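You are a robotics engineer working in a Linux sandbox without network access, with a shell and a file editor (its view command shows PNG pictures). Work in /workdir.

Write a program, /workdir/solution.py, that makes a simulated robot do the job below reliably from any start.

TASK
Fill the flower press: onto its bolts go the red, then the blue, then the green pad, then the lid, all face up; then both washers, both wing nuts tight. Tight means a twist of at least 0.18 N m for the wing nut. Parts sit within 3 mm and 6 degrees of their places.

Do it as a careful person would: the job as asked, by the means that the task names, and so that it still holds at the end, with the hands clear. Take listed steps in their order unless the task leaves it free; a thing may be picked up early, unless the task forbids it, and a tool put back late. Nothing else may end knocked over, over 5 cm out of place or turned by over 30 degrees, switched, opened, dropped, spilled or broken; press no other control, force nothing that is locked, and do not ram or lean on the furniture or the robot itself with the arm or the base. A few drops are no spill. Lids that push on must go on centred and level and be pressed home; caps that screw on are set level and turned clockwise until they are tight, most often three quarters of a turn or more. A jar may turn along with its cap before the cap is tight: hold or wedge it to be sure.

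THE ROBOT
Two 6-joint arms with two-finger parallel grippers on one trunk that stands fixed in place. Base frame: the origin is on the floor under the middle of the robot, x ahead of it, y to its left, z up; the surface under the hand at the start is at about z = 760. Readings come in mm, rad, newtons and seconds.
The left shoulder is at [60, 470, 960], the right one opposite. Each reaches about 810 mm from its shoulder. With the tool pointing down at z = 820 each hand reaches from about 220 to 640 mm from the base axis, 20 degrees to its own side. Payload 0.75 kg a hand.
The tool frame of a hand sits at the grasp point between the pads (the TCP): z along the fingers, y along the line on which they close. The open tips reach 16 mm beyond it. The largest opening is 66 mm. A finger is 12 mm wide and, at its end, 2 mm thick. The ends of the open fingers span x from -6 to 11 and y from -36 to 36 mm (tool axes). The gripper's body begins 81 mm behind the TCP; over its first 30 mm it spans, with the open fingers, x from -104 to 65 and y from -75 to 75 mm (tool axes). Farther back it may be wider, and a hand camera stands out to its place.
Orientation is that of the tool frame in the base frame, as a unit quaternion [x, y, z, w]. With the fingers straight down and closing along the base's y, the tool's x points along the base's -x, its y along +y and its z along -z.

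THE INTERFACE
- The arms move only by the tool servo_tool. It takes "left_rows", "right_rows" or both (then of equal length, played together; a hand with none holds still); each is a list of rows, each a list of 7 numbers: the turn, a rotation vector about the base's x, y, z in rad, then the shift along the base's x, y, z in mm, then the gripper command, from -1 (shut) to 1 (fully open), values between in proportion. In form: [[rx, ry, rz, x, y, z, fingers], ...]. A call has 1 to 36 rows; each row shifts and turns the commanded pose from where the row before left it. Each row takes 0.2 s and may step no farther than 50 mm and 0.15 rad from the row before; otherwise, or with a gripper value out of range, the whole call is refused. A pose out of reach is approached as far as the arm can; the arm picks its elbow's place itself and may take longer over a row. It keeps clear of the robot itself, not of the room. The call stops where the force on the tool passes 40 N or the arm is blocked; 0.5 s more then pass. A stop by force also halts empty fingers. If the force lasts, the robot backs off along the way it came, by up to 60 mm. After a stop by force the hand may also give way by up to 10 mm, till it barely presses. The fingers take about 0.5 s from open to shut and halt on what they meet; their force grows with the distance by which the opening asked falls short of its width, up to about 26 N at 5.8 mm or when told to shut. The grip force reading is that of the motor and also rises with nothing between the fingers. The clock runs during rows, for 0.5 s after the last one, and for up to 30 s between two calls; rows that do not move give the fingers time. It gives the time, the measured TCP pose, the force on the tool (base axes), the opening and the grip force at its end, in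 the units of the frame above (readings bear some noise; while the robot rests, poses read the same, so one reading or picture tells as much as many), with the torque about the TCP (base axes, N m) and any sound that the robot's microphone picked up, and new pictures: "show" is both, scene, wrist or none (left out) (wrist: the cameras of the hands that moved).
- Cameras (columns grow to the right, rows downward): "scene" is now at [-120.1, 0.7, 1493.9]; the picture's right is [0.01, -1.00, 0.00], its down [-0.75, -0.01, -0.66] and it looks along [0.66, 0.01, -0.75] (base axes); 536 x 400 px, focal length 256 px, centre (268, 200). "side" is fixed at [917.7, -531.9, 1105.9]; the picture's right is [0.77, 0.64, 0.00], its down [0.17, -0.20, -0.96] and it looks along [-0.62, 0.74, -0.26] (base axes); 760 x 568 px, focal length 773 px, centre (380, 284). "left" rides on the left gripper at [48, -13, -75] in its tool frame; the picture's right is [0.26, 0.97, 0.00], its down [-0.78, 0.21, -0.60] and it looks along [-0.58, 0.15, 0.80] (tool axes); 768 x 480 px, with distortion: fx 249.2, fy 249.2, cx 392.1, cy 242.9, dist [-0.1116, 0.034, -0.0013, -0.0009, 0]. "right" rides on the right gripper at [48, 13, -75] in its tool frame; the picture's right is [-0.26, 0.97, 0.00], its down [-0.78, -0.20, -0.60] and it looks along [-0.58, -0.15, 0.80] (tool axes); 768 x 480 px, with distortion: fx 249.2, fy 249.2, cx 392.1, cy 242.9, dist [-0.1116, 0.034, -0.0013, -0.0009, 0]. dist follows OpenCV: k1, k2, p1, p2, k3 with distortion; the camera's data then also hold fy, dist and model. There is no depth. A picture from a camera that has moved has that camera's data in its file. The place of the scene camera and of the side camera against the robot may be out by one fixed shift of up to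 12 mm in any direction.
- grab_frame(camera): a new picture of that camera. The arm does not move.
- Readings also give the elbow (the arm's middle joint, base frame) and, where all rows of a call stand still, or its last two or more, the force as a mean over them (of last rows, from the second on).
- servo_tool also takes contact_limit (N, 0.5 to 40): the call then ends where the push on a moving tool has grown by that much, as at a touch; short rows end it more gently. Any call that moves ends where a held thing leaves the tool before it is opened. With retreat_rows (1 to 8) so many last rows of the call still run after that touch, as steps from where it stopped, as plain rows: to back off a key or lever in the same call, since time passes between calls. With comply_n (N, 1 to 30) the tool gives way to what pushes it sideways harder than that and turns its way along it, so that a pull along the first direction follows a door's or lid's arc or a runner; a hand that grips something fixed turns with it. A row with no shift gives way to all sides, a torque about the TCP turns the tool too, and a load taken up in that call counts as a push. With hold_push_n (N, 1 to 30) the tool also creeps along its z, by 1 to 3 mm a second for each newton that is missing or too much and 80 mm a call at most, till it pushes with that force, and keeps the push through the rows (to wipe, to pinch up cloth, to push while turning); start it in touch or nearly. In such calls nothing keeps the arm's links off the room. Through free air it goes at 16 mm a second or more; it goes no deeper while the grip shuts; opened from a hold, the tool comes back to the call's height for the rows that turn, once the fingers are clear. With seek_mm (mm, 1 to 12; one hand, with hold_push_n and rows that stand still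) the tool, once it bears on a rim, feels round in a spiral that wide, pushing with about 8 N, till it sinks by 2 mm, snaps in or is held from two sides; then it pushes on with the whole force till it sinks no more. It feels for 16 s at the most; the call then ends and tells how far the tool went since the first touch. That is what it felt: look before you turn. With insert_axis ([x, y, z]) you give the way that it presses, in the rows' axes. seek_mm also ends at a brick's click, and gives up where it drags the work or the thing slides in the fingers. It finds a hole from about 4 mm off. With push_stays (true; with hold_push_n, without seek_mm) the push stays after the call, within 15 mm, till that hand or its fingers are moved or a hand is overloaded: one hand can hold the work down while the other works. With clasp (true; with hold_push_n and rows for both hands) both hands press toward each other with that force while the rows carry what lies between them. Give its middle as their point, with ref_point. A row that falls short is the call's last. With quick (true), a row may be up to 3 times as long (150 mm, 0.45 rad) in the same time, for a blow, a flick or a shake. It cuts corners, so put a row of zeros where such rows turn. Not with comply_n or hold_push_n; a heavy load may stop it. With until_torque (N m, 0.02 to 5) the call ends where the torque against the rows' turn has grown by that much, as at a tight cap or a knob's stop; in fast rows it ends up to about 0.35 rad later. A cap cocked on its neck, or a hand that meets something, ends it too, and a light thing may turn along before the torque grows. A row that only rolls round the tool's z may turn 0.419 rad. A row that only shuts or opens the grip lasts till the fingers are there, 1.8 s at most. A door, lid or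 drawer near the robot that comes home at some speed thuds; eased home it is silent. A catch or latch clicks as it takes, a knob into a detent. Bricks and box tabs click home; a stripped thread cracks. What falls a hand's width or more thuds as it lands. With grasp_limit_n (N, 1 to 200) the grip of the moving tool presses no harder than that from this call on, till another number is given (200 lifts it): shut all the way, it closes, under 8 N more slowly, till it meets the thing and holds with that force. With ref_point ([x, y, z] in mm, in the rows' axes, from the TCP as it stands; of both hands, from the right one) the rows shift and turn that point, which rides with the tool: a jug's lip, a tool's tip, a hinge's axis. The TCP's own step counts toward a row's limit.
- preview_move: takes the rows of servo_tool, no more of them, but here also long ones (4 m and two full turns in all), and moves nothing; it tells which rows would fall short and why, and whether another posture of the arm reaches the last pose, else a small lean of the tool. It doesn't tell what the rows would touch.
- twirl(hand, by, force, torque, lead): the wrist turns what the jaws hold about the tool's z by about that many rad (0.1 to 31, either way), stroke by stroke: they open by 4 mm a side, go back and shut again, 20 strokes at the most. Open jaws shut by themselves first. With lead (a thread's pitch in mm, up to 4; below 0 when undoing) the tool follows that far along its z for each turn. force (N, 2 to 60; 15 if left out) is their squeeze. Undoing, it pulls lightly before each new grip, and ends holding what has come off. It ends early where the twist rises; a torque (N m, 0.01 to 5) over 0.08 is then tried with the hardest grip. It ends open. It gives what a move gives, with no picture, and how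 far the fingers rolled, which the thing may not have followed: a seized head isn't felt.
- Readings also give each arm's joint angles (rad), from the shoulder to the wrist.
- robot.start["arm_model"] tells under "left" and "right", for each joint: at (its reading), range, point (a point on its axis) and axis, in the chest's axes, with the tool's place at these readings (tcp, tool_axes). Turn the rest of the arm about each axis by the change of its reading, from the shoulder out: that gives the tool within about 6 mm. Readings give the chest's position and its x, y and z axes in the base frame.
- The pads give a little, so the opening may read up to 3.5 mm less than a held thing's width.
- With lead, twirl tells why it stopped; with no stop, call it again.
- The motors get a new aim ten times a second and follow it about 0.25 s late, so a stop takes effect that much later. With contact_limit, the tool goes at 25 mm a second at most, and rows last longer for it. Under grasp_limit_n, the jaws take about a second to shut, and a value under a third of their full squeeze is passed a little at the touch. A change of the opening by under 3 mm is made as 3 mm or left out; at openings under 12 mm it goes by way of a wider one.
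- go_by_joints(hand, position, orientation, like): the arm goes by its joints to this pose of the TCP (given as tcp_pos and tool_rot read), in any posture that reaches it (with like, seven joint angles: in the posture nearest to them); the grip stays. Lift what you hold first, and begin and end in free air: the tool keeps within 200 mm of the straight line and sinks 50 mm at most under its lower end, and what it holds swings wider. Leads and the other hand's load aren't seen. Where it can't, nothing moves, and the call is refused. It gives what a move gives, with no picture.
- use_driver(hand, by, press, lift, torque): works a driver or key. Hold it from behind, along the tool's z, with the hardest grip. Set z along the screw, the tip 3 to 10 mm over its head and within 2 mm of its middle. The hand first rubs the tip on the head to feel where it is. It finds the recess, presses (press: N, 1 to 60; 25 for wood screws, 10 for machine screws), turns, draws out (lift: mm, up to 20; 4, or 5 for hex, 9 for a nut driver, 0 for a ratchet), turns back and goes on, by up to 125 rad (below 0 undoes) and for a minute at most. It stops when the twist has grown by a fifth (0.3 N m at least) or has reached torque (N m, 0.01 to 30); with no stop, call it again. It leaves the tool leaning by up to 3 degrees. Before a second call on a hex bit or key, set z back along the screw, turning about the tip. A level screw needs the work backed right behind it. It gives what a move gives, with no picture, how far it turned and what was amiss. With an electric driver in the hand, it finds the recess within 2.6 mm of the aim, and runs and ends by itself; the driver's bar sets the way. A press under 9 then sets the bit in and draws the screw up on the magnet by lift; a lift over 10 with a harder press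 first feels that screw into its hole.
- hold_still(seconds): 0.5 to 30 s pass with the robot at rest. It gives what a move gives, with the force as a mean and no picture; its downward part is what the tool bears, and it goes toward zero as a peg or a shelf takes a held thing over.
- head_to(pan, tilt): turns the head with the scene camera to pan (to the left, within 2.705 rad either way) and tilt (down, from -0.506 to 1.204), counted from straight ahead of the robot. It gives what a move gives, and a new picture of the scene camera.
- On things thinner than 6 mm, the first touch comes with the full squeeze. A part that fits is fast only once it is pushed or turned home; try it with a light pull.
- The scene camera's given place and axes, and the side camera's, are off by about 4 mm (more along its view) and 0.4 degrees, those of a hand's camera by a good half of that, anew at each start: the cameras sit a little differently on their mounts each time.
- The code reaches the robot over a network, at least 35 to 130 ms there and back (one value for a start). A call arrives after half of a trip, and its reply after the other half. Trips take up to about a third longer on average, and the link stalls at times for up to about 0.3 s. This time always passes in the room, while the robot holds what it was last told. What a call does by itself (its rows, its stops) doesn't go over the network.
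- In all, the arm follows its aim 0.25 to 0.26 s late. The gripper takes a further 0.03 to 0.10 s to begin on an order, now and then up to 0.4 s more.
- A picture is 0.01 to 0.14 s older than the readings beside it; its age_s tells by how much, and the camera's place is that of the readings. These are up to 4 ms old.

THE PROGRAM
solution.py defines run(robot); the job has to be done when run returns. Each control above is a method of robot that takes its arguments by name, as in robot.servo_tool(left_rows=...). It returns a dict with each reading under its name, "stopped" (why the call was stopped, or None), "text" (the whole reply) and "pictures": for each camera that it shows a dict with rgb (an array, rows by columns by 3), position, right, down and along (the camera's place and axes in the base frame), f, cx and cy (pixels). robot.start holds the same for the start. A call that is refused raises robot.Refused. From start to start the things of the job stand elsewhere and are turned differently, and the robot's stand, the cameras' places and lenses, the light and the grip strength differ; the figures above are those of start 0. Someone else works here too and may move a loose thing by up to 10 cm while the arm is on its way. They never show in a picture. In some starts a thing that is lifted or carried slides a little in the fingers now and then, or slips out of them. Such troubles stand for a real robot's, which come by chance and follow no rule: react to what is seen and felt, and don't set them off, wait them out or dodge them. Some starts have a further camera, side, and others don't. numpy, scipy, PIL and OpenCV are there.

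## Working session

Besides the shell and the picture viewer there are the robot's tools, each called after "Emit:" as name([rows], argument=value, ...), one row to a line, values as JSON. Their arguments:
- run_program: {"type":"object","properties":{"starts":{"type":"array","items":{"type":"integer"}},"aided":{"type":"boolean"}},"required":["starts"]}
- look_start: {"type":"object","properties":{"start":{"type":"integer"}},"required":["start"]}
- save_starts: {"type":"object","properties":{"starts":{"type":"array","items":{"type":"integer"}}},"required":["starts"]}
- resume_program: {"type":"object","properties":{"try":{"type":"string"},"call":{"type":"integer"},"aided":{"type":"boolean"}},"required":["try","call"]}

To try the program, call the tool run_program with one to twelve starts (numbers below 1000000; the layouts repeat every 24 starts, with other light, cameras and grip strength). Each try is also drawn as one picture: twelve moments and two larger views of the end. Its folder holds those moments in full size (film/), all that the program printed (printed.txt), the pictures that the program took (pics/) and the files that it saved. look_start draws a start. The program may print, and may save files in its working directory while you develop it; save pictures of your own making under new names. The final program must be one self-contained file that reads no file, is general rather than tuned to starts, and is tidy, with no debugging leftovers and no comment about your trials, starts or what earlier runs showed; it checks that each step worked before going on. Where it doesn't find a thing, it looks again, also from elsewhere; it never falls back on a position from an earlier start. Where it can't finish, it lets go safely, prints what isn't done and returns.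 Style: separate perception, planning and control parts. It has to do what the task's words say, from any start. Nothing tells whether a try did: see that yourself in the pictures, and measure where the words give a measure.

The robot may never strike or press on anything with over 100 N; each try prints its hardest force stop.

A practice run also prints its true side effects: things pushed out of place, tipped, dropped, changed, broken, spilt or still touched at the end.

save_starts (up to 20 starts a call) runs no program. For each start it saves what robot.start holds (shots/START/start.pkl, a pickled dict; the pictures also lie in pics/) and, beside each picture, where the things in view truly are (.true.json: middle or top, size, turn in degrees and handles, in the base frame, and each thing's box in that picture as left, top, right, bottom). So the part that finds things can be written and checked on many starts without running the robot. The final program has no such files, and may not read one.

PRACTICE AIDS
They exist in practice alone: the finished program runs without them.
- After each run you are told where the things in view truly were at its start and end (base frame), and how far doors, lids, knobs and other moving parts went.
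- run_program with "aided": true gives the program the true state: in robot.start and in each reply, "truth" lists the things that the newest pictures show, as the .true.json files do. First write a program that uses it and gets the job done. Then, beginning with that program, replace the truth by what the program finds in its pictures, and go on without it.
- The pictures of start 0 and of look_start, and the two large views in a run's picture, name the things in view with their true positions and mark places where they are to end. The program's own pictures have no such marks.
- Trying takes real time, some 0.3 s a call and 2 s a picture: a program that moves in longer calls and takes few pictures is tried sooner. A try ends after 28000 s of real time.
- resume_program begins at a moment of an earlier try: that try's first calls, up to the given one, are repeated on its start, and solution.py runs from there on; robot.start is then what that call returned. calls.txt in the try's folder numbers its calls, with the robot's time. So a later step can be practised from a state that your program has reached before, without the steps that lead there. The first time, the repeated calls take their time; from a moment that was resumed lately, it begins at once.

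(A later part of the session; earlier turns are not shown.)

```bash
cd /workdir; ls -la . src dev; wc -l src/*.py; cat src/00_head.py src/10_geometry.py src/15_kinematics.py
```

```text
.:
total 92
drwxr-xr-x  9 agent agent  4096 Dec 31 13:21 .
drwxr-xr-x 22 root  root   4096 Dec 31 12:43 ..
drwxr-xr-x  2 agent agent  4096 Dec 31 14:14 dev
drwxr-xr-x  2 agent agent  4096 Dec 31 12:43 pics
drwxr-xr-x 36 agent agent  4096 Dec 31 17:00 runs
drwxr-xr-x 34 agent agent  4096 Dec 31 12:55 shots
-rw-r--r--  1 agent agent 53470 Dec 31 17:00 solution.py
drwxr-xr-x  2 agent agent  4096 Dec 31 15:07 src
drwxr-xr-x  3 agent agent  4096 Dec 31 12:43 start0
drwxr-xr-x  2 agent agent  4096 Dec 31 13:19 viz

dev:
total 232
drwxr-xr-x 2 agent agent   4096 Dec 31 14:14 .
drwxr-xr-x 9 agent agent   4096 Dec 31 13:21 ..
-rw-r--r-- 1 agent agent   1773 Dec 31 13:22 ba0.py
-rw-r--r-- 1 agent agent   3976 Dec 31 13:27 ba1.py
-rw-r--r-- 1 agent agent 152544 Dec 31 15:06 cal.pkl
-rw-r--r-- 1 agent agent   2437 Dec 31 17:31 core.py
-rw-r--r-- 1 agent agent   2935 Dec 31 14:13 core0.py
-rw-r--r-- 1 agent agent   1442 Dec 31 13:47 em.py
-rw-r--r-- 1 agent agent   2673 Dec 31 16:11 exp_base.py
-rw-r--r-- 1 agent agent   1248 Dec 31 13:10 kin.py
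-rw-r--r-- 1 agent agent   2337 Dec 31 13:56 logwrap.py
-rwxr-xr-x 1 agent agent    202 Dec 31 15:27 mkexp.sh
-rw-r--r-- 1 agent agent    726 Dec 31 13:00 montage.py
-rw-r--r-- 1 agent agent   1104 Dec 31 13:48 ov.py
-rw-r--r-- 1 agent agent    796 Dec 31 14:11 rl.py
-rw-r--r-- 1 agent agent    882 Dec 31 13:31 sag.py
-rw-r--r-- 1 agent agent   1414 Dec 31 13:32 sag2.py
-rw-r--r-- 1 agent agent   1570 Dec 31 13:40 sag3.py
-rw-r--r-- 1 agent agent    458 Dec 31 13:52 sh.py
-rw-r--r-- 1 agent agent   7316 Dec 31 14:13 shapes_old.py

src:
total 88
drwxr-xr-x 2 agent agent  4096 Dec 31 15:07 .
drwxr-xr-x 9 agent agent  4096 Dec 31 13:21 ..
-rw-r--r-- 1 agent agent   465 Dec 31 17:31 00_head.py
-rw-r--r-- 1 agent agent  2714 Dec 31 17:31 10_geometry.py
-rw-r--r-- 1 agent agent  3536 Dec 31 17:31 15_kinematics.py
-rw-r--r-- 1 agent agent 16083 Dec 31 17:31 20_shapes.py
-rw-r--r-- 1 agent agent 15396 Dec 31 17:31 30_pictures.py
-rw-r--r-- 1 agent agent  5501 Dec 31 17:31 35_filter.py
-rw-r--r-- 1 agent agent 14142 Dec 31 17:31 40_scene.py
-rw-r--r-- 1 agent agent  8230 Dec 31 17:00 50_control.py
   15 src/00_head.py
  108 src/10_geometry.py
   74 src/15_kinematics.py
  368 src/20_shapes.py
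  278 src/30_pictures.py
  125 src/35_filter.py
  255 src/40_scene.py
  162 src/50_control.py
 1385 total
"""Fill the flower press: three pads, the lid, two washers and two tight wing nuts.

Parts of this file: geometry, perception, planning, control and the job's steps.
Lengths are in mm and angles in rad; poses are 4 x 4 matrices in the robot's base frame.
"""
import functools
import itertools
from collections import namedtuple

import cv2
import numpy as np
from scipy import ndimage
from scipy.spatial import cKDTree
from scipy.spatial.transform import Rotation


# ======================================================================================
# Geometry
# ======================================================================================

DEG = np.pi / 180
X_AXIS, Y_AXIS, UP = np.eye(3)


def unit(v):
    v = np.asarray(v, float)
    return v / np.maximum(np.linalg.norm(v, axis=-1, keepdims=True), 1e-12)


def wrap(angle, period=2 * np.pi):
    return (angle + period / 2) % period - period / 2


def skew(v):
    return np.array([[0, -v[2], v[1]], [v[2], 0, -v[0]], [-v[1], v[0], 0]], float)


def circle(n):
    angle = (np.arange(n) + 0.5) * 2 * np.pi / n
    return np.stack([np.cos(angle), np.sin(angle), np.zeros(n)], 1)


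def turn(rotvec):
    return cv2.Rodrigues(np.asarray(rotvec, float))[0]


def rotvec_of(matrix):
    w = np.array([matrix[2, 1] - matrix[1, 2], matrix[0, 2] - matrix[2, 0], matrix[1, 0] - matrix[0, 1]]) / 2
    sine, cosine = np.linalg.norm(w), (np.trace(matrix) - 1) / 2
    if cosine < -0.9:
        return Rotation.from_matrix(matrix).as_rotvec()
    return w * (np.arctan2(sine, cosine) / sine if sine > 1e-9 else 1.0)


def pose(position=(0, 0, 0), rotation=None):
    T = np.eye(4)
    T[:3, 3] = position
    if rotation is not None:
        T[:3, :3] = rotation
    return T


def level_pose(x, y, z, yaw):
    return pose((x, y, z), turn(UP * yaw))


def invert(T):
    return pose(-T[:3, :3].T @ T[:3, 3], T[:3, :3].T)


def apply(T, points):
    return np.asarray(points, float) @ T[:3, :3].T + T[:3, 3]


def shifted(T, by):
    return pose(T[:3, 3] + by, T[:3, :3])


def yaw_of(T):
    return np.arctan2(T[1, 0], T[0, 0])


def angle_between(a, b):
    return float(np.arccos(np.clip(unit(a) @ unit(b), -1, 1)))


def nudged(T, step):
    """T shifted by step[:3] and turned about its own origin by step[3:], both in base axes."""
    return pose(T[:3, 3] + step[:3], turn(step[3:]) @ T[:3, :3])


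def step_between(A, B):
    """The step that nudges A onto B."""
    return np.concatenate([B[:3, 3] - A[:3, 3], rotvec_of(B[:3, :3] @ A[:3, :3].T)])


def carried_step(lever):
    """Matrix that maps a body's step at one point to its step at a point `lever` away."""
    M = np.eye(6)
    M[:3, 3:] = -skew(lever)
    return M


def spread(slide, lift, tilt, spin):
    """Covariance of a pose step, from standard deviations in mm and rad."""
    return np.diag(np.array([slide, slide, lift, tilt, tilt, spin], float) ** 2)


def tilt_of(T):
    return angle_between(T[:3, 2], UP)


def flat_distance(a, b):
    return np.linalg.norm((np.asarray(a) - b)[..., :2], axis=-1)



def azimuth_of(v):
    return np.arctan2(v[1], v[0])


def ramp(value, zero, one):
    return np.clip((value - zero) / (one - zero), 0, 1)

JOINTS = [0, 1, 3, 4, 5, 6]         # the entries of a seven-angle reading that move


class Kinematics:
    """One arm. Joint angles are as read; `offsets` and the shift `stand` turn read poses into true ones."""

    def __init__(self, start, side):
        model, chest = start["arm_model"][side], np.array(start["chest position"])
        self.limits = np.array(model["range"])[JOINTS]
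        self.offsets, self.stand = np.zeros(6), np.zeros(3)
        self._set_home(unit(np.array(model["axis"])[JOINTS]), np.array(model["point"])[JOINTS] + chest,
                       pose(model["tcp"] + chest, Rotation.from_matrix(np.array(model["tool_axes"]).T).as_matrix()))
        self._set_home(*self._chain(-np.array(model["at"])[JOINTS]))
        self.shoulder, elbow, wrist = self._points[[1, 2, 4]]
        self._links = elbow - self.shoulder, wrist - elbow
        self._length = np.linalg.norm(self._links, axis=1).sum()
        self._wrist_in_tool = apply(invert(self._home), wrist)

    def _set_home(self, axes, points, tool):
        self._axes, self._points, self._home = axes, points, tool

    def _chain(self, q):
        R, t, axes, points = np.eye(3), np.zeros(3), np.empty((6, 3)), np.empty((6, 3))
        for i in range(6):
            axes[i], points[i] = R @ self._axes[i], R @ self._points[i] + t
            R = R @ turn(self._axes[i] * q[i])
            t = points[i] - R @ self._points[i]
        return axes, points, pose(t, R) @ self._home

    def read_tool(self, q):
        return self._chain(q)[2]

    def tool(self, q):
        return shifted(self._chain(q + self.offsets)[2], self.stand)

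    def _to_wrist(self, tool):
        return apply(tool, self._wrist_in_tool) - self.stand - self.shoulder

    def slack(self, tool):
        """How much farther the arm could stretch."""
        return self._length - np.linalg.norm(self._to_wrist(tool))

    def jacobian(self, q, point):
        axes, points, _ = self._chain(q + self.offsets)
        return np.vstack([np.cross(axes, point - self.stand - points).T, axes.T])

    def solve(self, tool, margin=0.06):
        """Joint angles for a true tool pose (elbow up, wrist bent down), or None."""
        a = self._axes
        wrist = self._to_wrist(tool)
        ahead = unit(np.cross(a[1], UP))
        upper, fore = (np.linalg.norm(link) for link in self._links)
        upper_rise, fore_rise = (np.arctan2(link[2], link @ ahead) for link in self._links)
        cosine = (wrist @ wrist - upper ** 2 - fore ** 2) / (2 * upper * fore)
        if not -0.95 < cosine < np.cos(0.3):
            return None
        bend = np.arccos(cosine)
        rise = np.arctan2(wrist[2], np.hypot(*wrist[:2])) + np.arctan2(fore * np.sin(bend), upper + fore * cosine)
        q = np.zeros(6)
        q[0] = wrap(np.arctan2(wrist[1], wrist[0]) - np.arctan2(ahead[1], ahead[0])) * np.sign(a[0, 2])
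        q[1] = upper_rise - rise
        q[2] = wrap(bend - upper_rise + fore_rise)
        rest = (turn(a[0] * q[0]) @ turn(a[1] * q[1]) @ turn(a[2] * q[2])).T @ tool[:3, :3] @ self._home[:3, :3].T
        frame = np.array([a[3], a[4], np.cross(a[3], a[4])])
        rest = frame @ rest @ frame.T
        q[3] = np.arctan2(rest[1, 0], -rest[2, 0])
        q[4] = np.arccos(np.clip(rest[0, 0], -1, 1))
        q[5] = np.arctan2(rest[0, 1], rest[0, 2]) * np.sign(a[5] @ a[3])
        q -= self.offsets
        if q[4] < 0.22 or abs(q[3]) > 2.3 or (q < self.limits[:, 0] + margin).any() or (q > self.limits[:, 1] - margin).any():
            return None
        return q
```

```bash
cd /workdir; cat src/20_shapes.py
```

```text
# ======================================================================================
# Perception 1: the shapes of the parts (origin in the middle of the underside, z up)
# ======================================================================================

TABLE_Z = 760.0
BOARD_Z, RACK_Z = 766.0, 773.0      # the drying board's floor and the top of its battens
SLAB_LENGTH, SLAB_WIDTH = 180.0, 50.0
PAD_HEIGHT, LID_HEIGHT, BASE_HEIGHT = 9.0, 12.0, 14.0
PAPER_LENGTH, PAPER_WIDTH = 132.2, 42.1
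BOLT_X, BOLT_RADIUS, BOLT_TOP = 74.0, 3.0, 68.6
HOLE_RADIUS = 4.0
WASHER_RADIUS, WASHER_HEIGHT, WASHER_BORE = 10.0, 7.0, 3.35
HUB_RADIUS, HUB_HEIGHT, HUB_BORE = 6.5, 9.1, 3.35
WING = np.array([(5.0, 1.0), (10.7, 3.1), (17.0, 12.4), (15.2, 17.0), (13.0, 18.0), (8.4, 15.9), (5.0, 8.0)])
WING_TIP = 2
WING_THICKNESS = 3.2

# What an edge is expected to look like from its inner to its outer side.
ANY, DARK_INSIDE, BRIGHT_INSIDE = 0, 1, -1


class Outline:
    """Sample points on the visible edges of a shape."""

    FIELDS = ("point", "tangent", "outward", "polarity", "weight", "part")

    def __init__(self):
        self._pieces = []

    def add(self, point, tangent, outward, polarity, weight, part):
        """The length of a tangent is that of the piece of edge which its point stands for."""
        n = len(point)
        self._pieces.append((point, np.broadcast_to(tangent, (n, 3)), np.broadcast_to(outward, (n, 3)),
                             np.full(n, polarity), np.full(n, float(weight)), np.full(n, part, dtype="U8")))

    def line(self, a, b, spacing, outward, polarity, weight, part):
        n = max(1, round(np.linalg.norm(b - a) / spacing))
        self.add(a + (b - a) * ((np.arange(n) + 0.5) / n)[:, None], (b - a) / n, outward, polarity, weight, part)

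    def arc(self, centre, radius, polarity, weight, part, keep=None):
        n = round(2 * np.pi * radius / 1.4)
        radial = circle(n)
        if keep is not None:
            radial = radial[keep(radial)]
        self.add(centre + radius * radial, radial @ skew(-UP) * 1.4, radial, polarity, weight, part)

    def cylinder_sides(self, eye, foot, radius, low, high, part):
        toward = (eye - foot) * [1, 1, 0]
        distance = np.linalg.norm(toward)
        if distance > 1.5 * radius and high - low > 0.5:
            for side in (-1, 1):
                radial = turn(UP * side * np.arccos(radius / distance)) @ (toward / distance)
                edge = foot + radius * radial
                self.line(edge + UP * low, edge + UP * high, 2.0, radial, ANY, 1.0, part)

    def ring(self, eye, solid, bore):
        foot, radius, toward = solid.foot, solid.radius, eye - solid.foot
        for z, face_shows in ((0, toward[2] < 0), (solid.height, toward[2] > solid.height)):
            self.arc(foot + UP * z, radius, ANY, 0.3 if face_shows else 1.0, "crease" if face_shows else "rim",
                     lambda radial: radial @ toward > radius)
            if face_shows:
                self.arc(foot + UP * z, radius, ANY, 1.0, "rim", lambda radial: radial @ toward < radius)
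                self.arc(foot + UP * z, bore, ANY, 1.0, "hole")
        self.cylinder_sides(eye, foot, radius, 0, solid.height, "side")

    def prism(self, eye, solid, spacing, weight, part):
        corners, normals = solid.corners, solid.normals[2:]
        end_shows, side_shows = np.split(solid.normals @ eye > solid.offsets, [2])
        for i, normal in enumerate(normals):
            a, b = corners[i], corners[(i + 1) % len(corners)]
            for lift, end_normal, shows in zip((0, solid.depth), solid.normals, end_shows):
                if shows and side_shows[i]:
                    self.line(a + lift, b + lift, spacing, normal, ANY, 0.4 * weight, "crease")
                elif shows or side_shows[i]:
                    self.line(a + lift, b + lift, spacing, normal if shows else end_normal, ANY,
                              weight if shows else 0.6 * weight, part)
            if side_shows[i] != side_shows[i - 1]:
                self.line(a, a + solid.depth, spacing, unit(normal + normals[i - 1]), ANY, 0.6 * weight, part)

    def done(self):
        for name, column in zip(self.FIELDS, zip(*self._pieces)):
            setattr(self, name, np.concatenate(column))
        return self

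    def select(self, keep):
        for name in self.FIELDS:
            setattr(self, name, getattr(self, name)[keep])
        return self


class Prism:
    """A convex polygon drawn out along `depth`."""

    def __init__(self, corners, depth):
        self.corners, self.depth = corners, depth
        sides = unit(np.cross(np.roll(corners, -1, 0) - corners, depth))
        sides *= np.sign(sides[0] @ (corners[0] - corners.mean(0)))
        self.normals = np.vstack([-unit(depth), unit(depth), sides])
        self.offsets = (self.normals * np.vstack([corners[0], corners[0] + depth, corners])).sum(1)
        self.hull = np.vstack([corners, corners + depth])

    @classmethod
    def board(cls, length, width, low, high, x=0.0, y=0.0):
        corners = np.array([[1, 1, 0], [-1, 1, 0], [-1, -1, 0], [1, -1, 0]]) * [length, width, 0] / 2
        return cls(corners + [x, y, low], UP * (high - low))

    def hides(self, eye, points):
        """For each point: does the sight line from the eye pass through this solid before it gets there?"""
        slope = (points - eye) @ self.normals.T
        slope[np.abs(slope) < 1e-9] = 1e-9
        at = (self.offsets - 0.05 - self.normals @ eye) / slope
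        return np.where(slope < 0, at, 0).max(1) < np.where(slope > 0, at, 1).min(1)

    def gap(self, points):
        """At most the distance of each point from this solid; negative inside."""
        return (points @ self.normals.T - self.offsets).max(1)


class Cylinder:
    def __init__(self, foot, radius, height):
        self.foot, self.radius, self.height = foot, radius, height
        self.hull = np.vstack([foot + circle(18) * radius + UP * z for z in (0, height)])

    def hides(self, eye, points):
        ray, eye = points - eye, eye - self.foot
        ray[np.abs(ray) < 1e-9] = 1e-9
        a, b, c = (ray[:, :2] ** 2).sum(1), ray[:, :2] @ eye[:2], eye[:2] @ eye[:2] - (self.radius - 0.05) ** 2
        root = np.sqrt(np.maximum(b * b - a * c, 0))
        low, high = np.sort([(0.05 - eye[2]) / ray[:, 2], (self.height - 0.05 - eye[2]) / ray[:, 2]], 0)
        return np.maximum((-b - root) / a, np.maximum(low, 0)) < np.minimum((-b + root) / a, np.minimum(high, 1))

    def gap(self, points):
        x, y, z = (points - self.foot).T
        return np.maximum(np.hypot(x, y) - self.radius, np.maximum(-z, z - self.height))


class Shape:
    """`solids` fill it, `middle` is where to look, and `face` holds points of its top that show its `colour`.
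    A picture has to bear out the share `least_support` of its edges."""

    solids, middle, face, colour = (), None, None, None
    size, least_support = SLAB_LENGTH, 0.6

    @property
    def hull(self):
        return np.vstack([solid.hull for solid in self.solids])

    def hides(self, eye, points):
        return np.any([solid.hides(eye, points) for solid in self.solids], 0)

    def gap(self, points):
        return np.min([solid.gap(points) for solid in self.solids], 0)

    def resting(self, yaw, tip=0.0, roll=0.0):
        """Its pose on the plane z = 0 with its middle over the origin: rolled about its axis, tipped over, turned."""
        R = turn(UP * yaw) @ turn(X_AXIS * tip) @ turn(UP * roll)
        return pose(-np.append(R[:2] @ self.middle, (self.hull @ R[2]).min()), R)

    def rests(self):
        """The ways in which it can lie on a level surface."""
        return [self.resting(yaw) for yaw in np.arange(0, 180, 3) * DEG]

    def freedom(self, T):
        """Covariance of a pose that was matched as resting at T."""
        return spread(3, 0.15, 0.002, 0.1)


class Slab(Shape):
    """A pad, with a paper window in a coloured frame, or the wooden lid."""

    def __init__(self, colour):
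        self.colour, self.paper = colour, colour != "wood"
        self.height = PAD_HEIGHT if self.paper else LID_HEIGHT
        self.solids = [Prism.board(SLAB_LENGTH, SLAB_WIDTH, 0, self.height)]
        self.middle = UP * self.height
        along = (-84, -78, -72, 72, 78, 84) if self.paper else np.linspace(-84, 84, 15)
        self.face = np.array([(x, y, self.height) for x in along for y in (-19, -11, 11, 19)])

    def outline(self, eye):
        out = Outline()
        out.prism(eye, self.solids[0], 4.0, 1.0, "side")
        for x in (-BOLT_X, BOLT_X):
            out.arc(self.middle + X_AXIS * x, HOLE_RADIUS, ANY, 1.0, "hole")
        if self.paper:
            window = Prism.board(PAPER_LENGTH, PAPER_WIDTH, self.height, self.height + 1)
            for a, b, normal in zip(window.corners, np.roll(window.corners, -1, 0), window.normals[2:]):
                out.line(a, b, 4.0, normal, BRIGHT_INSIDE, 1.0, "paper")
        return out.done()


class Bolt(Shape):
    """One bolt, in the frame of the press; it is bare from the height `seat` up."""

    size, least_support = 4 * BOLT_RADIUS, 0.4

    def __init__(self, x):
        self.foot, self.seat, self.washer = X_AXIS * x, BASE_HEIGHT, None
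        self.tip = self.foot + UP * BOLT_TOP
        self.solids = [Cylinder(self.foot, BOLT_RADIUS, BOLT_TOP)]

    def add_washer(self):
        self.washer = Cylinder(self.foot + UP * self.seat, WASHER_RADIUS, WASHER_HEIGHT)
        self.solids.append(self.washer)
        self.seat += WASHER_HEIGHT

    def add_nut(self):
        self.solids.append(Cylinder(self.foot + UP * self.seat, *WING.max(0)))

    def trace(self, out, eye):
        out.cylinder_sides(eye, self.foot, BOLT_RADIUS, self.seat + 1, BOLT_TOP - 1, "bolt")
        out.arc(self.tip - UP * 0.3, BOLT_RADIUS - 0.3, ANY, 1.0, "tip", lambda radial: radial @ (eye - self.foot) < 0)
        if self.washer:
            out.ring(eye, self.washer, WASHER_BORE)
        return out

    def outline(self, eye):
        out = self.trace(Outline(), eye).done()
        return out.select((out.part == "tip") | ~self.hides(eye, out.point))


class Press(Shape):
    """The base with its bolts and all that is on them so far; `height` is that of the stack."""

    least_support = 0.45

    def __init__(self):
        self.bolts = {"left": Bolt(BOLT_X), "right": Bolt(-BOLT_X)}
        self._set_top(Slab("wood"), BASE_HEIGHT)

    def _set_top(self, slab, height):
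        self.height, self.colour, self.middle = height, slab.colour, UP * height
        self.face = slab.face + UP * (height - slab.height)
        self.stack = Prism.board(SLAB_LENGTH, SLAB_WIDTH, 0, height)
        for bolt in self.bolts.values():
            bolt.seat = height

    def add_slab(self, slab):
        self._set_top(slab, self.height + slab.height)

    @property
    def solids(self):
        return [self.stack] + [solid for bolt in self.bolts.values() for solid in bolt.solids]

    def outline(self, eye):
        out = Outline()
        out.prism(eye, self.stack, 4.0, 1.0, "side")
        for bolt in self.bolts.values():
            if not bolt.washer:
                bolt.trace(out, eye)
        return out.done()


class Washer(Shape):
    colour, size, height = "brass", 2 * WASHER_RADIUS, WASHER_HEIGHT
    solids = [Cylinder(UP * 0, WASHER_RADIUS, WASHER_HEIGHT)]
    middle = UP * WASHER_HEIGHT
    face = middle + circle(12) * (WASHER_RADIUS + WASHER_BORE) / 2
    least_support = 0.5

    def outline(self, eye):
        out = Outline()
        out.ring(eye, self.solids[0], WASHER_BORE)
        return out.done()

    def rests(self):
        return [np.eye(4)] + [self.resting(yaw, np.pi / 2) for yaw in np.arange(0, 180, 15) * DEG]


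class Nut(Shape):
    """The wings spread along x."""

    colour, size, height = "steel", 2 * WING[WING_TIP, 0], HUB_HEIGHT
    middle = UP * 8.0
    face = np.array([(x * side, 0, z) for side in (-1, 1) for x, z in ((2, 4), (8, 6), (11, 10), (13, 14))], float)
    least_support = 0.33
    solids = [Cylinder(UP * 0, HUB_RADIUS, HUB_HEIGHT)] + [
        Prism(np.insert(WING * [side, 1], 1, -WING_THICKNESS / 2, 1), Y_AXIS * WING_THICKNESS) for side in (-1, 1)]

    def outline(self, eye):
        out = Outline()
        out.ring(eye, self.solids[0], HUB_BORE)
        for wing in self.solids[1:]:
            out.prism(eye, wing, 1.5, 1.0, "wing")
        out.done()
        return out.select(~self.hides(eye, out.point))

    def rests(self):
        """It stands, lies on its hub with level wings or one wing down, or leans on both wings."""
        lying = np.array([(90, 0), (90, -15), (90, 15), (119, 0)]) * DEG
        return ([self.resting(yaw) for yaw in np.arange(0, 180, 7.5) * DEG]
                + [self.resting(yaw, *angles) for yaw in np.arange(0, 360, 10) * DEG for angles in lying])

    def freedom(self, T):
        if T[2, 2] > 0.7:
            return spread(3, 0.15, 0.005, 0.1)
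        roll = np.append(np.zeros(3), 0.15 * T[:3, 2])
        return spread(3, 0.3, 0.02, 0.1) + np.outer(roll, roll)


class Rack(Shape):
    """The drying board, on whose battens the pads lie."""

    solids = [Prism.board(410, 136, 0, BOARD_Z - TABLE_Z)] + [
        Prism.board(8, 136, 0, RACK_Z - TABLE_Z, x) for x in (-159, -55, 55, 159)]


class Stand(Shape):
    """The plate that carries the robot's arms, in the base frame."""

    solids = [Prism.board(370, 1300, 0, 840)]


FULL_OPENING = 66.0
FINGERTIP = np.array([3.0, 0.0, 15.8])      # between the tips, in the tool's frame
# Cuts through a finger: place along the tool's z, half width, inner and outer side beyond the opening.
FINGER_CUTS = np.array([(FINGERTIP[2], 4.7, 0.1, 3), (-45, 23.3, 4.8, 21), (-55, 30, 5.5, 29), (-81, 26, 7, 40)])


def finger_corners(cuts, opening, side):
    return np.array([(FINGERTIP[0] + sx * half, side * (opening / 2 + y), z)
                     for z, half, inner, outer in cuts for sx in (-1, 1) for y in (inner, outer)])


class OpenFingers(Shape):
    """The edges of the fingers' ends that their own camera sees, in the tool's frame."""

    size = FULL_OPENING
    EDGES = np.array([[(8.89, 2.88, 13.48), (13.07, 11.08, -6.52), (1, 1, 0.5)],
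                      [(7.6, -0.18, 14.98), (-0.2, -0.18, 14.98), (0, 0, 1)],
                      [(-1.71, -0.03, 13.48), (-15.91, 3.85, -26.52), (-1, -1, 0)]])

    def outline(self, eye):
        out = Outline()
        for side in (-1, 1):
            for a, b, outward in self.EDGES * [1, side, 1]:
                gap = Y_AXIS * side * FULL_OPENING / 2
                out.line(a + gap, b + gap, 1.5, outward, DARK_INSIDE, 1.0, "finger")
        return out.done()



class Gripper(Shape):
    """A hand in its tool's frame; `skin` holds points all over it."""

    BODY = [Prism.board(56, 150, -100, -71, 2), Prism.board(30, 56, -95, -64, 51),
            Prism.board(60, 60, -150, -86, -76), Prism.board(80, 64, -230, -100, -5)]

    def __init__(self, opening):
        profile = np.array([(FINGERTIP[0] + sx * FINGER_CUTS[i, 1], 0, FINGER_CUTS[i, 0])
                            for i, sx in ((0, -1), (0, 1), (2, 1), (3, 1), (3, -1), (2, -1))])
        self.solids = self.BODY + [Prism(profile + Y_AXIS * side * opening / 2, Y_AXIS * side * 12) for side in (-1, 1)]
        cuts = np.concatenate([np.linspace(a, b, n) for a, b, n in zip(FINGER_CUTS, FINGER_CUTS[1:], (17, 3, 5))])
        skin = []
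        for side in (-1, 1):
            sections = finger_corners(cuts, opening, side).reshape(-1, 4, 3)
            skin += [np.linspace(sections[:, a], sections[:, b], n).reshape(-1, 3)
                     for a, b, n in ((0, 2, 7), (1, 3, 7), (0, 1, 3), (2, 3, 3))]
        for solid in self.BODY:
            grid = np.array(list(itertools.product(*(np.linspace(low, high, int((high - low) / 9) + 2)
                                                     for low, high in zip(solid.hull.min(0), solid.hull.max(0))))))
            skin.append(grid[solid.gap(grid) > -0.1])
        self.skin = np.vstack(skin)


@functools.lru_cache(maxsize=None)
def gripper(opening):
    return Gripper(opening)
```

```bash
cd /workdir; cat src/30_pictures.py src/35_filter.py
```

```text
# ======================================================================================
# Perception 2: pictures
# ======================================================================================

class HandCamera:
    """The lens of a hand's camera, its place on the tool, and what the fingers hide from it."""

    def __init__(self, start, side):
        self.side, picture = side, start["pictures"][side]
        self.rows, self.columns = picture["rgb"].shape[:2]
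        self.focal = np.array([picture["f"], picture["fy"]])
        self.centre = np.array([picture["cx"], picture["cy"]]) - 0.5
        self.distortion = picture["dist"][:4]
        axes = Rotation.from_matrix(np.array([picture["right"], picture["down"], picture["along"]]).T)
        tool = pose(start[side + "_tcp_pos"], Rotation.from_quat(start[side + "_tool_rot"]).as_matrix())
        self.mount = invert(tool) @ pose(picture["position"], axes.as_matrix())

    def project(self, points):
        x, y = (points[:, :2] / np.maximum(points[:, 2:], 1.0)).T
        k1, k2, p1, p2 = self.distortion
        r = x * x + y * y
        gain = 1 + k1 * r + k2 * r * r
        bent = np.stack([x * gain + 2 * p1 * x * y + p2 * (r + 2 * x * x),
                         y * gain + p1 * (r + 2 * y * y) + 2 * p2 * x * y], 1)
        return np.clip(bent * self.focal + self.centre, -5000, 5000)

    def clear_pixels(self, opening):
        """Mask of the pixels that look past the fingers."""
        mask = np.zeros((self.rows, self.columns), np.uint8)
        mask[3:-3, 3:-3] = 1
        if opening is None:
            return mask.astype(bool)
        swollen = FINGER_CUTS + np.outer([1, 2, 3, 3], [0, 1, -1, 1]) + [0.7, 0, 0, 0]
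        cuts = np.concatenate([np.linspace(a, b, 6) for a, b in zip(swollen, swollen[1:])])
        for side, i in itertools.product((-1, 1), range(len(cuts) - 1)):
            corners = apply(invert(self.mount), finger_corners(cuts[i:i + 2], opening, side))
            points = np.concatenate([corners * share + corner * (1 - share) for corner in corners for share in (0.25, 0.5)])
            points = points[np.hypot(points[:, 0], points[:, 1]) < 3 * points[:, 2]]
            if len(points) > 2:
                cv2.fillConvexPoly(mask, cv2.convexHull(self.project(points).round().astype(np.int32)), 0)
        return mask.astype(bool)

    def sees(self, place, points, clear, blockers):
        """Which points it sees from the pose `place`, through the clear pixels and past the (shape, pose) pairs."""
        ahead = apply(invert(place), points)
        column, row = self.project(ahead).round().astype(int).T
        seen = (ahead[:, 2] > 25) & clear[np.clip(row, 0, self.rows - 1), np.clip(column, 0, self.columns - 1)]
        for shape, T in blockers:
            back = invert(T)
            eye, local = apply(back, place[:3, 3]), apply(back, points)
            near = seen & (np.linalg.norm(np.cross(unit(local - eye), eye), axis=1) < shape.size)
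            if near.any():
                seen[near] = ~shape.hides(eye, local[near])
        return seen


def sample(image, pixels, interpolation=cv2.INTER_LINEAR):
    grid = np.asarray(pixels, np.float32)
    values = cv2.remap(image, grid if grid.ndim == 3 else grid[:, None], None, interpolation,
                       borderMode=cv2.BORDER_REPLICATE)
    return values if grid.ndim == 3 else values[:, 0]


# Hue and its spread in degrees, least saturation, least brightness.
COLOURS = {"red": (2, 7, 0.45, 0.5), "blue": (222, 12, 0.45, 0.5), "green": (139, 18, 0.2, 0.45),
           "wood": (31, 5, 0.3, 0.6), "brass": (47, 9, 0.56, 0.3)}


def likeness(colour, rgb):
    """How well (0 to 1) pixels match a colour; the table's white is (1, 1, 1)."""
    hue, saturation, value = cv2.cvtColor(rgb.reshape(1, -1, 3).astype(np.float32), cv2.COLOR_RGB2HSV)[0].T
    if colour == "steel":
        match = ramp(saturation, 0.32, 0.2)
    else:
        middle, spread, least_saturation, least_value = COLOURS[colour]
        match = (ramp(np.abs(wrap(hue - middle, 360)), spread + 4, spread)
                 * ramp(saturation, least_saturation - 0.08, least_saturation) * ramp(value, least_value - 0.1, least_value))
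    return match.reshape(rgb.shape[:-1])


def crowded(edges):
    """Which points have another edge so close beside them that the picture can't tell the two apart."""
    i, j = cKDTree(edges.pixel).query_pairs(6.0, output_type="ndarray").T
    beside = (np.abs(((edges.pixel[i] - edges.pixel[j]) * edges.across[i]).sum(1)) < 2.5) \
        & (np.abs((edges.along[i] * edges.along[j]).sum(1)) > 0.93) \
        & (np.linalg.norm(np.cross(edges.point[i] - edges.point[j], unit(edges.tangent[i])), axis=1) > 2)
    return np.isin(np.arange(len(edges.pixel)), [i[beside], j[beside]])


class View:
    """One picture of a hand's camera. `pose` is the best guess of where the camera was,
    and `in_the_way` holds shape and pose of the other hand and of what this one carried."""

    def __init__(self, raw, camera, q, opening, in_the_way=()):
        self.raw, self.camera, self.side, self.q, self.pose = raw, camera, camera.side, q, None
        self.clear, self.in_the_way = camera.clear_pixels(opening), list(in_the_way)
        shown = self.rgb[self.clear][::7]
        pale = shown[np.argsort(shown.min(1))[-len(shown) // 4:]]
        self.white = np.median(pale, 0)
        self.grain = max(float(np.median(np.linalg.norm(np.diff(self.tones, axis=1), axis=2)[self.clear[:, 1:]])), 1.0)

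    @functools.lru_cache(maxsize=4)
    def _smoothed(self):
        rgb = cv2.GaussianBlur(self.raw.astype(np.float32), (0, 0), 0.6)
        return rgb, cv2.cvtColor(rgb, cv2.COLOR_RGB2YCrCb) * np.float32([1, 1.4, 1.4])

    @property
    def rgb(self):
        return self._smoothed()[0]

    @property
    def tones(self):
        return self._smoothed()[1]

    @property
    def eye(self):
        return self.pose[:3, 3]

    def pixels(self, points):
        return self.camera.project(apply(invert(self.pose), points))

    def sees(self, points, blockers=()):
        return self.camera.sees(self.pose, points, self.clear, blockers)

    def colour_share(self, shape, T, blockers=()):
        points = apply(T, shape.face)
        points = points[self.sees(points, blockers)]
        if len(points) < 3:
            return 0.0
        return float(likeness(shape.colour, sample(self.rgb, self.pixels(points)) / self.white).mean())

    def expected_edges(self, shape, T, blockers=()):
        """The shape's outline at pose T, with its pixels and how they move across the edge as T is nudged."""
        edges = shape.outline(apply(invert(T), self.eye))
        edges.select(self.sees(apply(T, edges.point), blockers))
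        points = apply(T, edges.point)
        edges.pixel = self.pixels(points)
        slope = np.stack([self.pixels(points + 0.01 * axis) - edges.pixel for axis in np.eye(3)], 2) / 0.01
        along, out = (np.einsum("nij,nj->ni", slope, v @ T[:3, :3].T) for v in (edges.tangent, edges.outward))
        edges.along = unit(along)
        across = edges.along[:, ::-1] * [1, -1]
        edges.across = across * np.where((across * out).sum(1) < 0, -1, 1)[:, None]
        edges.weight = edges.weight * np.minimum(np.linalg.norm(along, axis=1) / 3, 1)
        edges.weight *= np.where(crowded(edges), np.where(np.isin(edges.part, ("crease", "hole")), 0.0, 0.5), 1.0)
        shift = np.einsum("nij,ni->nj", slope, edges.across)
        edges.jacobian = np.hstack([shift, np.cross(points - T[:3, 3], shift)])
        return edges

    def nearest_edges(self, edges, reach):
        """For each expected edge point: how many pixels outward the picture has an edge, and how clear it is (0 to 1)."""
        steps = np.arange(-reach - 1.5, reach + 1.51, 0.25)
        middle = edges.pixel[:, None] + steps[None, :, None] * edges.across[:, None]
        lanes = [sample(self.tones, middle + side * edges.along[:, None], cv2.INTER_CUBIC) for side in (-0.7, 0, 0.7)]
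        profile = sum(lanes) / 3
        rise = (profile[:, 4:] - profile[:, :-4])[:, 4:-4]
        strength = np.linalg.norm(rise, axis=2) * (edges.polarity[:, None] * rise[..., 0] >= 0)
        sideways = np.linalg.norm(lanes[2] - lanes[0], axis=2)[:, 6:-6] / 1.4
        clearness = strength ** 2 / (strength ** 2 + 4 * sideways ** 2 + (1.5 * self.grain) ** 2)
        peak = (strength[:, 1:-1] > strength[:, :-2]) & (strength[:, 1:-1] >= strength[:, 2:])
        merit = peak * (clearness * np.sqrt(strength) * np.exp(-0.5 * (steps[6:-6] / (0.6 * reach)) ** 2))[:, 1:-1]
        i, j = np.arange(len(merit)), merit.argmax(1) + 1
        before, at, after = strength[i, j - 1], strength[i, j], strength[i, j + 1]
        offset = steps[j + 6] + 0.25 * np.clip((before - after) / (2 * np.minimum(before - 2 * at + after, -1e-6)), -0.5, 0.5)
        inner, outer = profile[i, j, 0], profile[i, j + 12, 0]
        glare = 0.45 * (inner - outer) / (inner + outer + 1)        # the bright side of an edge spreads
        return offset - glare, clearness[i, j] * (merit.max(1) > 0)

    def plan(self, low, cells, cell, z):
        """The picture as a map of the level plane at height z (rows along x), and which cells it shows."""
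        x, y = np.meshgrid(low[0] + cell * np.arange(cells[0]), low[1] + cell * np.arange(cells[1]), indexing="ij")
        points = np.stack([x.ravel(), y.ravel(), np.full(x.size, z)], 1)
        return sample(self.rgb, self.pixels(points).reshape(*x.shape, 2)), self.sees(points).reshape(x.shape)


class Sighting:
    """A shape fitted to the edges in one view; beforehand its pose is `guess`, with the given covariance."""

    PIXEL_NOISE, SWELL_NOISE = 0.35, 0.15

    def __init__(self, view, shape, start, guess, covariance, blockers=()):
        self.pose, self.support, self.amount = start, 0.0, 0.0
        prior = np.linalg.inv(covariance)
        for reach in (4, 3, 2, 1.5, 1.5):
            edges = view.expected_edges(shape, self.pose, blockers)
            if len(edges.point) < 8:
                self.support = self.amount = 0.0
                return
            offset, clearness = view.nearest_edges(edges, reach)
            weight = edges.weight * clearness / (1 + (offset / (0.35 * reach)) ** 2)
            self._edges, self._offset, self._weight = edges, offset, weight
            self._agreement = clearness * np.exp(-0.5 * (offset / 0.7) ** 2)
            self.in_camera = invert(view.pose) @ self.pose
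            rows, values = self.equations()
            self.pose = nudged(self.pose, np.linalg.solve(rows.T @ rows + prior,
                                                          rows.T @ values + prior @ step_between(self.pose, guess)))
        self.amount = float(self._edges.weight.sum())
        self.support = self.support_of()

    def support_of(self, *parts):
        """The share of the expected edges, or of some parts of them, that the picture bears out."""
        weight = self._edges.weight * (np.isin(self._edges.part, parts) if parts else 1.0)
        return float(weight @ self._agreement / (weight.sum() + 0.5))

    def equations(self):
        """Six equations of unit noise for the step from the fitted pose to the true one."""
        weight = self._weight / self.PIXEL_NOISE ** 2
        table = np.column_stack([np.ones(len(weight)), self._edges.jacobian, self._offset]) * np.sqrt(weight)[:, None]
        reduced = np.linalg.qr(np.vstack([table, np.eye(1, 8) / self.SWELL_NOISE]), mode="r")
        return reduced[1:7, 1:7], reduced[1:7, 7]

    def neighbours(self, covariance):
        """Poses whose outlines lie a few pixels off this one, in the directions that the covariance allows."""
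        root = np.linalg.cholesky(covariance)
        _, effects, directions = np.linalg.svd(self._edges.jacobian @ root / np.sqrt(len(self._offset)), False)
        return [nudged(self.pose, root @ direction * sign * min(2.5 / effect, 2))
                for effect, direction in zip(effects, directions) if effect > 0.5 for sign in (-1, 1)]


def best_sighting(view, shape, guesses, covariance, blockers=()):
    """Fits from each guess, then hops from the best fit to its neighbours for as long as that helps."""
    best, guess = max(((Sighting(view, shape, T, T, covariance, blockers), T) for T in guesses),
                      key=lambda pair: pair[0].support)
    for _ in range(3):
        if not 0.15 < best.support < 0.85:
            break
        hop = max([best] + [Sighting(view, shape, T, guess, covariance, blockers) for T in best.neighbours(covariance)],
                  key=lambda sighting: sighting.support)
        gain, best = hop.support - best.support, hop
        if gain < 0.02:
            break
    return best


def direction_field(tones, floor):
    """Per pixel the doubled direction of the colour gradient, of length about 1 on an edge and 0 off it."""
    gx, gy = (cv2.Sobel(tones, cv2.CV_32F, *order, scale=1 / 8) for order in ((0, 1), (1, 0)))
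    xx, xy, yy = (gx * gx).sum(2), (gx * gy).sum(2), (gy * gy).sum(2)
    energy = xx + yy
    return np.stack([xx - yy, 2 * xy], 2) / (0.5 * (energy + cv2.dilate(energy, np.ones((3, 3)))) + floor ** 2)[..., None]


def match_poses(view, shape, guesses, radius, count):
    """Slides each guess over its level plane by up to `radius`; returns the poses that match the view best."""
    centre = np.mean([apply(T, shape.middle) for T in guesses], 0)
    cell = max(np.linalg.norm(centre - view.eye) / view.camera.focal[0] * 0.9, shape.size / 70)
    half, slide = int(0.7 * shape.size / cell) + 3, int(radius / cell) + 1
    rgb, shown = view.plan(centre[:2] - (half + slide) * cell, [2 * (half + slide) + 1] * 2, cell, centre[2])
    field = direction_field(cv2.cvtColor(rgb, cv2.COLOR_RGB2YCrCb), 1.5 * view.grain)
    image = (np.dstack([field, likeness(shape.colour, rgb / view.white) - 0.6]) * shown[..., None]).astype(np.float32)

    def on_plane(points):
        ray = points - view.eye
        return ((view.eye + ray * (centre[2] - view.eye[2]) / ray[:, 2:])[:, :2] - centre[:2]) / cell + half

    found = []
    for T in guesses:
        edges = shape.outline(apply(invert(T), view.eye))
        at = on_plane(apply(T, edges.point))
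        dx, dy = (on_plane(apply(T, edges.point + edges.tangent)) - at).T
        length = np.hypot(dx, dy) + 1e-9
        weight = edges.weight / length / (edges.weight @ length)
        template = np.zeros((2 * half + 1, 2 * half + 1, 3), np.float32)
        for places, values in ((at, np.stack([(dy * dy - dx * dx) * weight, -2 * dx * dy * weight, 0 * dx], 1)),
                               (on_plane(apply(T, shape.face)), [0, 0, 0.6 / len(shape.face)])):
            np.add.at(template, tuple(np.clip(places.round().astype(int), 0, 2 * half).T), values)
        score = cv2.matchTemplate(image, template, cv2.TM_CCORR)
        for _ in range(2):
            row, column = np.unravel_index(score.argmax(), score.shape)
            found.append((score[row, column], shifted(T, np.array([row - slide, column - slide, 0]) * cell)))
            cv2.circle(score, (int(column), int(row)), half // 3, -9, -1)
    best = []
    for score, T in sorted(found, key=lambda entry: -entry[0]):
        if score > 0.1 and len(best) < count and all(
                np.abs(apply(T, shape.face) - apply(other, shape.face)).max() > 3 + 0.04 * shape.size for other in best):
            best.append(T)
    return best


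# ======================================================================================
# Perception 3: one Kalman filter for the arms' errors and the places of the parts
# ======================================================================================

SIDES = ("left", "right")


class Part:
    """A thing of the job and where it is believed to be."""

    def __init__(self, name, shape):
        self.name, self.shape, self.pose, self.slot = name, shape, None, None

    @property
    def middle(self):
        return apply(self.pose, self.shape.middle)


class Estimator:
    """The state holds the small error of the newest view, then for each arm its joint offsets,
    the shift of its stand and its camera's mount, and then the pose of each part."""

    VIEW_ERROR = spread(0.25, 0.25, 0.0012, 0.0012)
    ARM_ERROR = np.array([0.009] * 3 + [0.04] * 3 + [6, 6, 3] + [2.5] * 3 + [0.005] * 3)

    def __init__(self, kinematics, cameras):
        self.kinematics, self.cameras, self.parts = kinematics, cameras, []
        self.cov = np.zeros((36, 36))
        self.view, self.view_error = None, np.zeros(6)
        self.doubt_arms()

    def doubt_arms(self):
        self._restart(slice(6, 36), np.diag(np.tile(self.ARM_ERROR, 2) ** 2))

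    def _restart(self, slot, covariance):
        self.cov[slot], self.cov[:, slot] = 0, 0
        self.cov[slot, slot] = covariance

    def begin(self, view):
        self.view, self.view_error = view, np.zeros(6)
        self._restart(slice(0, 6), self.VIEW_ERROR)
        self._place_view()

    def _place_view(self):
        view = self.view
        view.pose = nudged(self.kinematics[view.side].tool(view.q) @ view.camera.mount, self.view_error)

    def put(self, part, T, covariance):
        """Forget what was known of the part's place and start from this one."""
        if part.slot is None:
            part.slot = slice(len(self.cov), len(self.cov) + 6)
            self.cov = np.pad(self.cov, (0, 6))
            self.parts.append(part)
        part.pose = T
        self._restart(part.slot, covariance)

    def loosen(self, part, covariance):
        self.cov[part.slot, part.slot] += covariance

    def _apparent_step(self, point, part=None):
        """How a pose at this point seems to move in the newest view as the state changes."""
        view = self.view
        kinematics, first = self.kinematics[view.side], 6 + 15 * SIDES.index(view.side)
        J = np.eye(6, len(self.cov))
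        J[:, first:first + 15] = np.hstack([kinematics.jacobian(view.q, view.eye), np.eye(6, 3),
                                            np.kron(np.eye(2), kinematics.tool(view.q)[:3, :3])])
        J = -carried_step(point - view.eye) @ J
        if part is not None:
            J[:, part.slot] = np.eye(6)
        return J

    def doubt(self, point, part=None):
        """Covariance, as the newest view has it, of the part's pose or of a known pose at this point."""
        J = self._apparent_step(point, part)
        return J @ self.cov @ J.T

    def absorb(self, part, sighting, play=0.08):
        """Take in a sighting from the newest view, unless it contradicts what is known.
        The edges seen may lie off the part's model by `play`."""
        rows, values = sighting.equations()
        H = rows @ self._apparent_step(part.pose[:3, 3], part)
        residual = values + rows @ step_between(part.pose, self.view.pose @ sighting.in_camera)
        angle = 2 * play / part.shape.size
        S = H @ self.cov @ H.T + np.eye(6) + rows @ spread(play, play, 2 * angle, angle) @ rows.T
        credible = residual @ np.linalg.solve(S, residual) < 60
        if credible:
            self._update(H, residual, S)
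        return credible

    def anchor(self, part):
        """Pictures can't tell where the whole scene lies on the floor: take the part's present place as exact."""
        H = np.eye(len(self.cov))[part.slot][[0, 1, 5]]
        self._update(H, np.zeros(3), H @ self.cov @ H.T)

    def absorb_fingers(self, side, rgb):
        """Measure a camera's mount against the fully open fingers in its picture."""
        camera, first = self.cameras[side], 15 + 15 * SIDES.index(side)
        view = View(rgb, camera, None, None)
        view.pose = camera.mount
        J = -carried_step(-view.eye) @ np.eye(6, len(self.cov), first)
        starts = [pose((x, y, 0)) for x in (-3, 0, 3) for y in (-3, 0, 3)]
        sighting = best_sighting(view, OpenFingers(), starts, spread(3, 3, 0.006, 0.006))
        if sighting.support > 0.7:
            rows, values = sighting.equations()
            H = rows @ J
            self._update(H, values + rows @ step_between(np.eye(4), view.pose @ sighting.in_camera),
                         H @ self.cov @ H.T + np.eye(6) + rows @ spread(0.15, 0.3, 0.002, 0.002) @ rows.T)

    def _update(self, H, residual, S):
        gain = np.linalg.solve(S, H @ self.cov).T
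        self.cov -= gain @ S @ gain.T
        self.cov = (self.cov + self.cov.T) / 2
        step = gain @ residual
        self.view_error += step[:6]
        for side, change in zip(SIDES, step[6:36].reshape(2, 15)):
            self.kinematics[side].offsets += change[:6]
            self.kinematics[side].stand += change[6:9]
            self.cameras[side].mount = nudged(self.cameras[side].mount, change[9:])
        for known in self.parts:
            if known.pose is not None:
                known.pose = nudged(known.pose, step[known.slot])
        if self.view:
            self._place_view()
```

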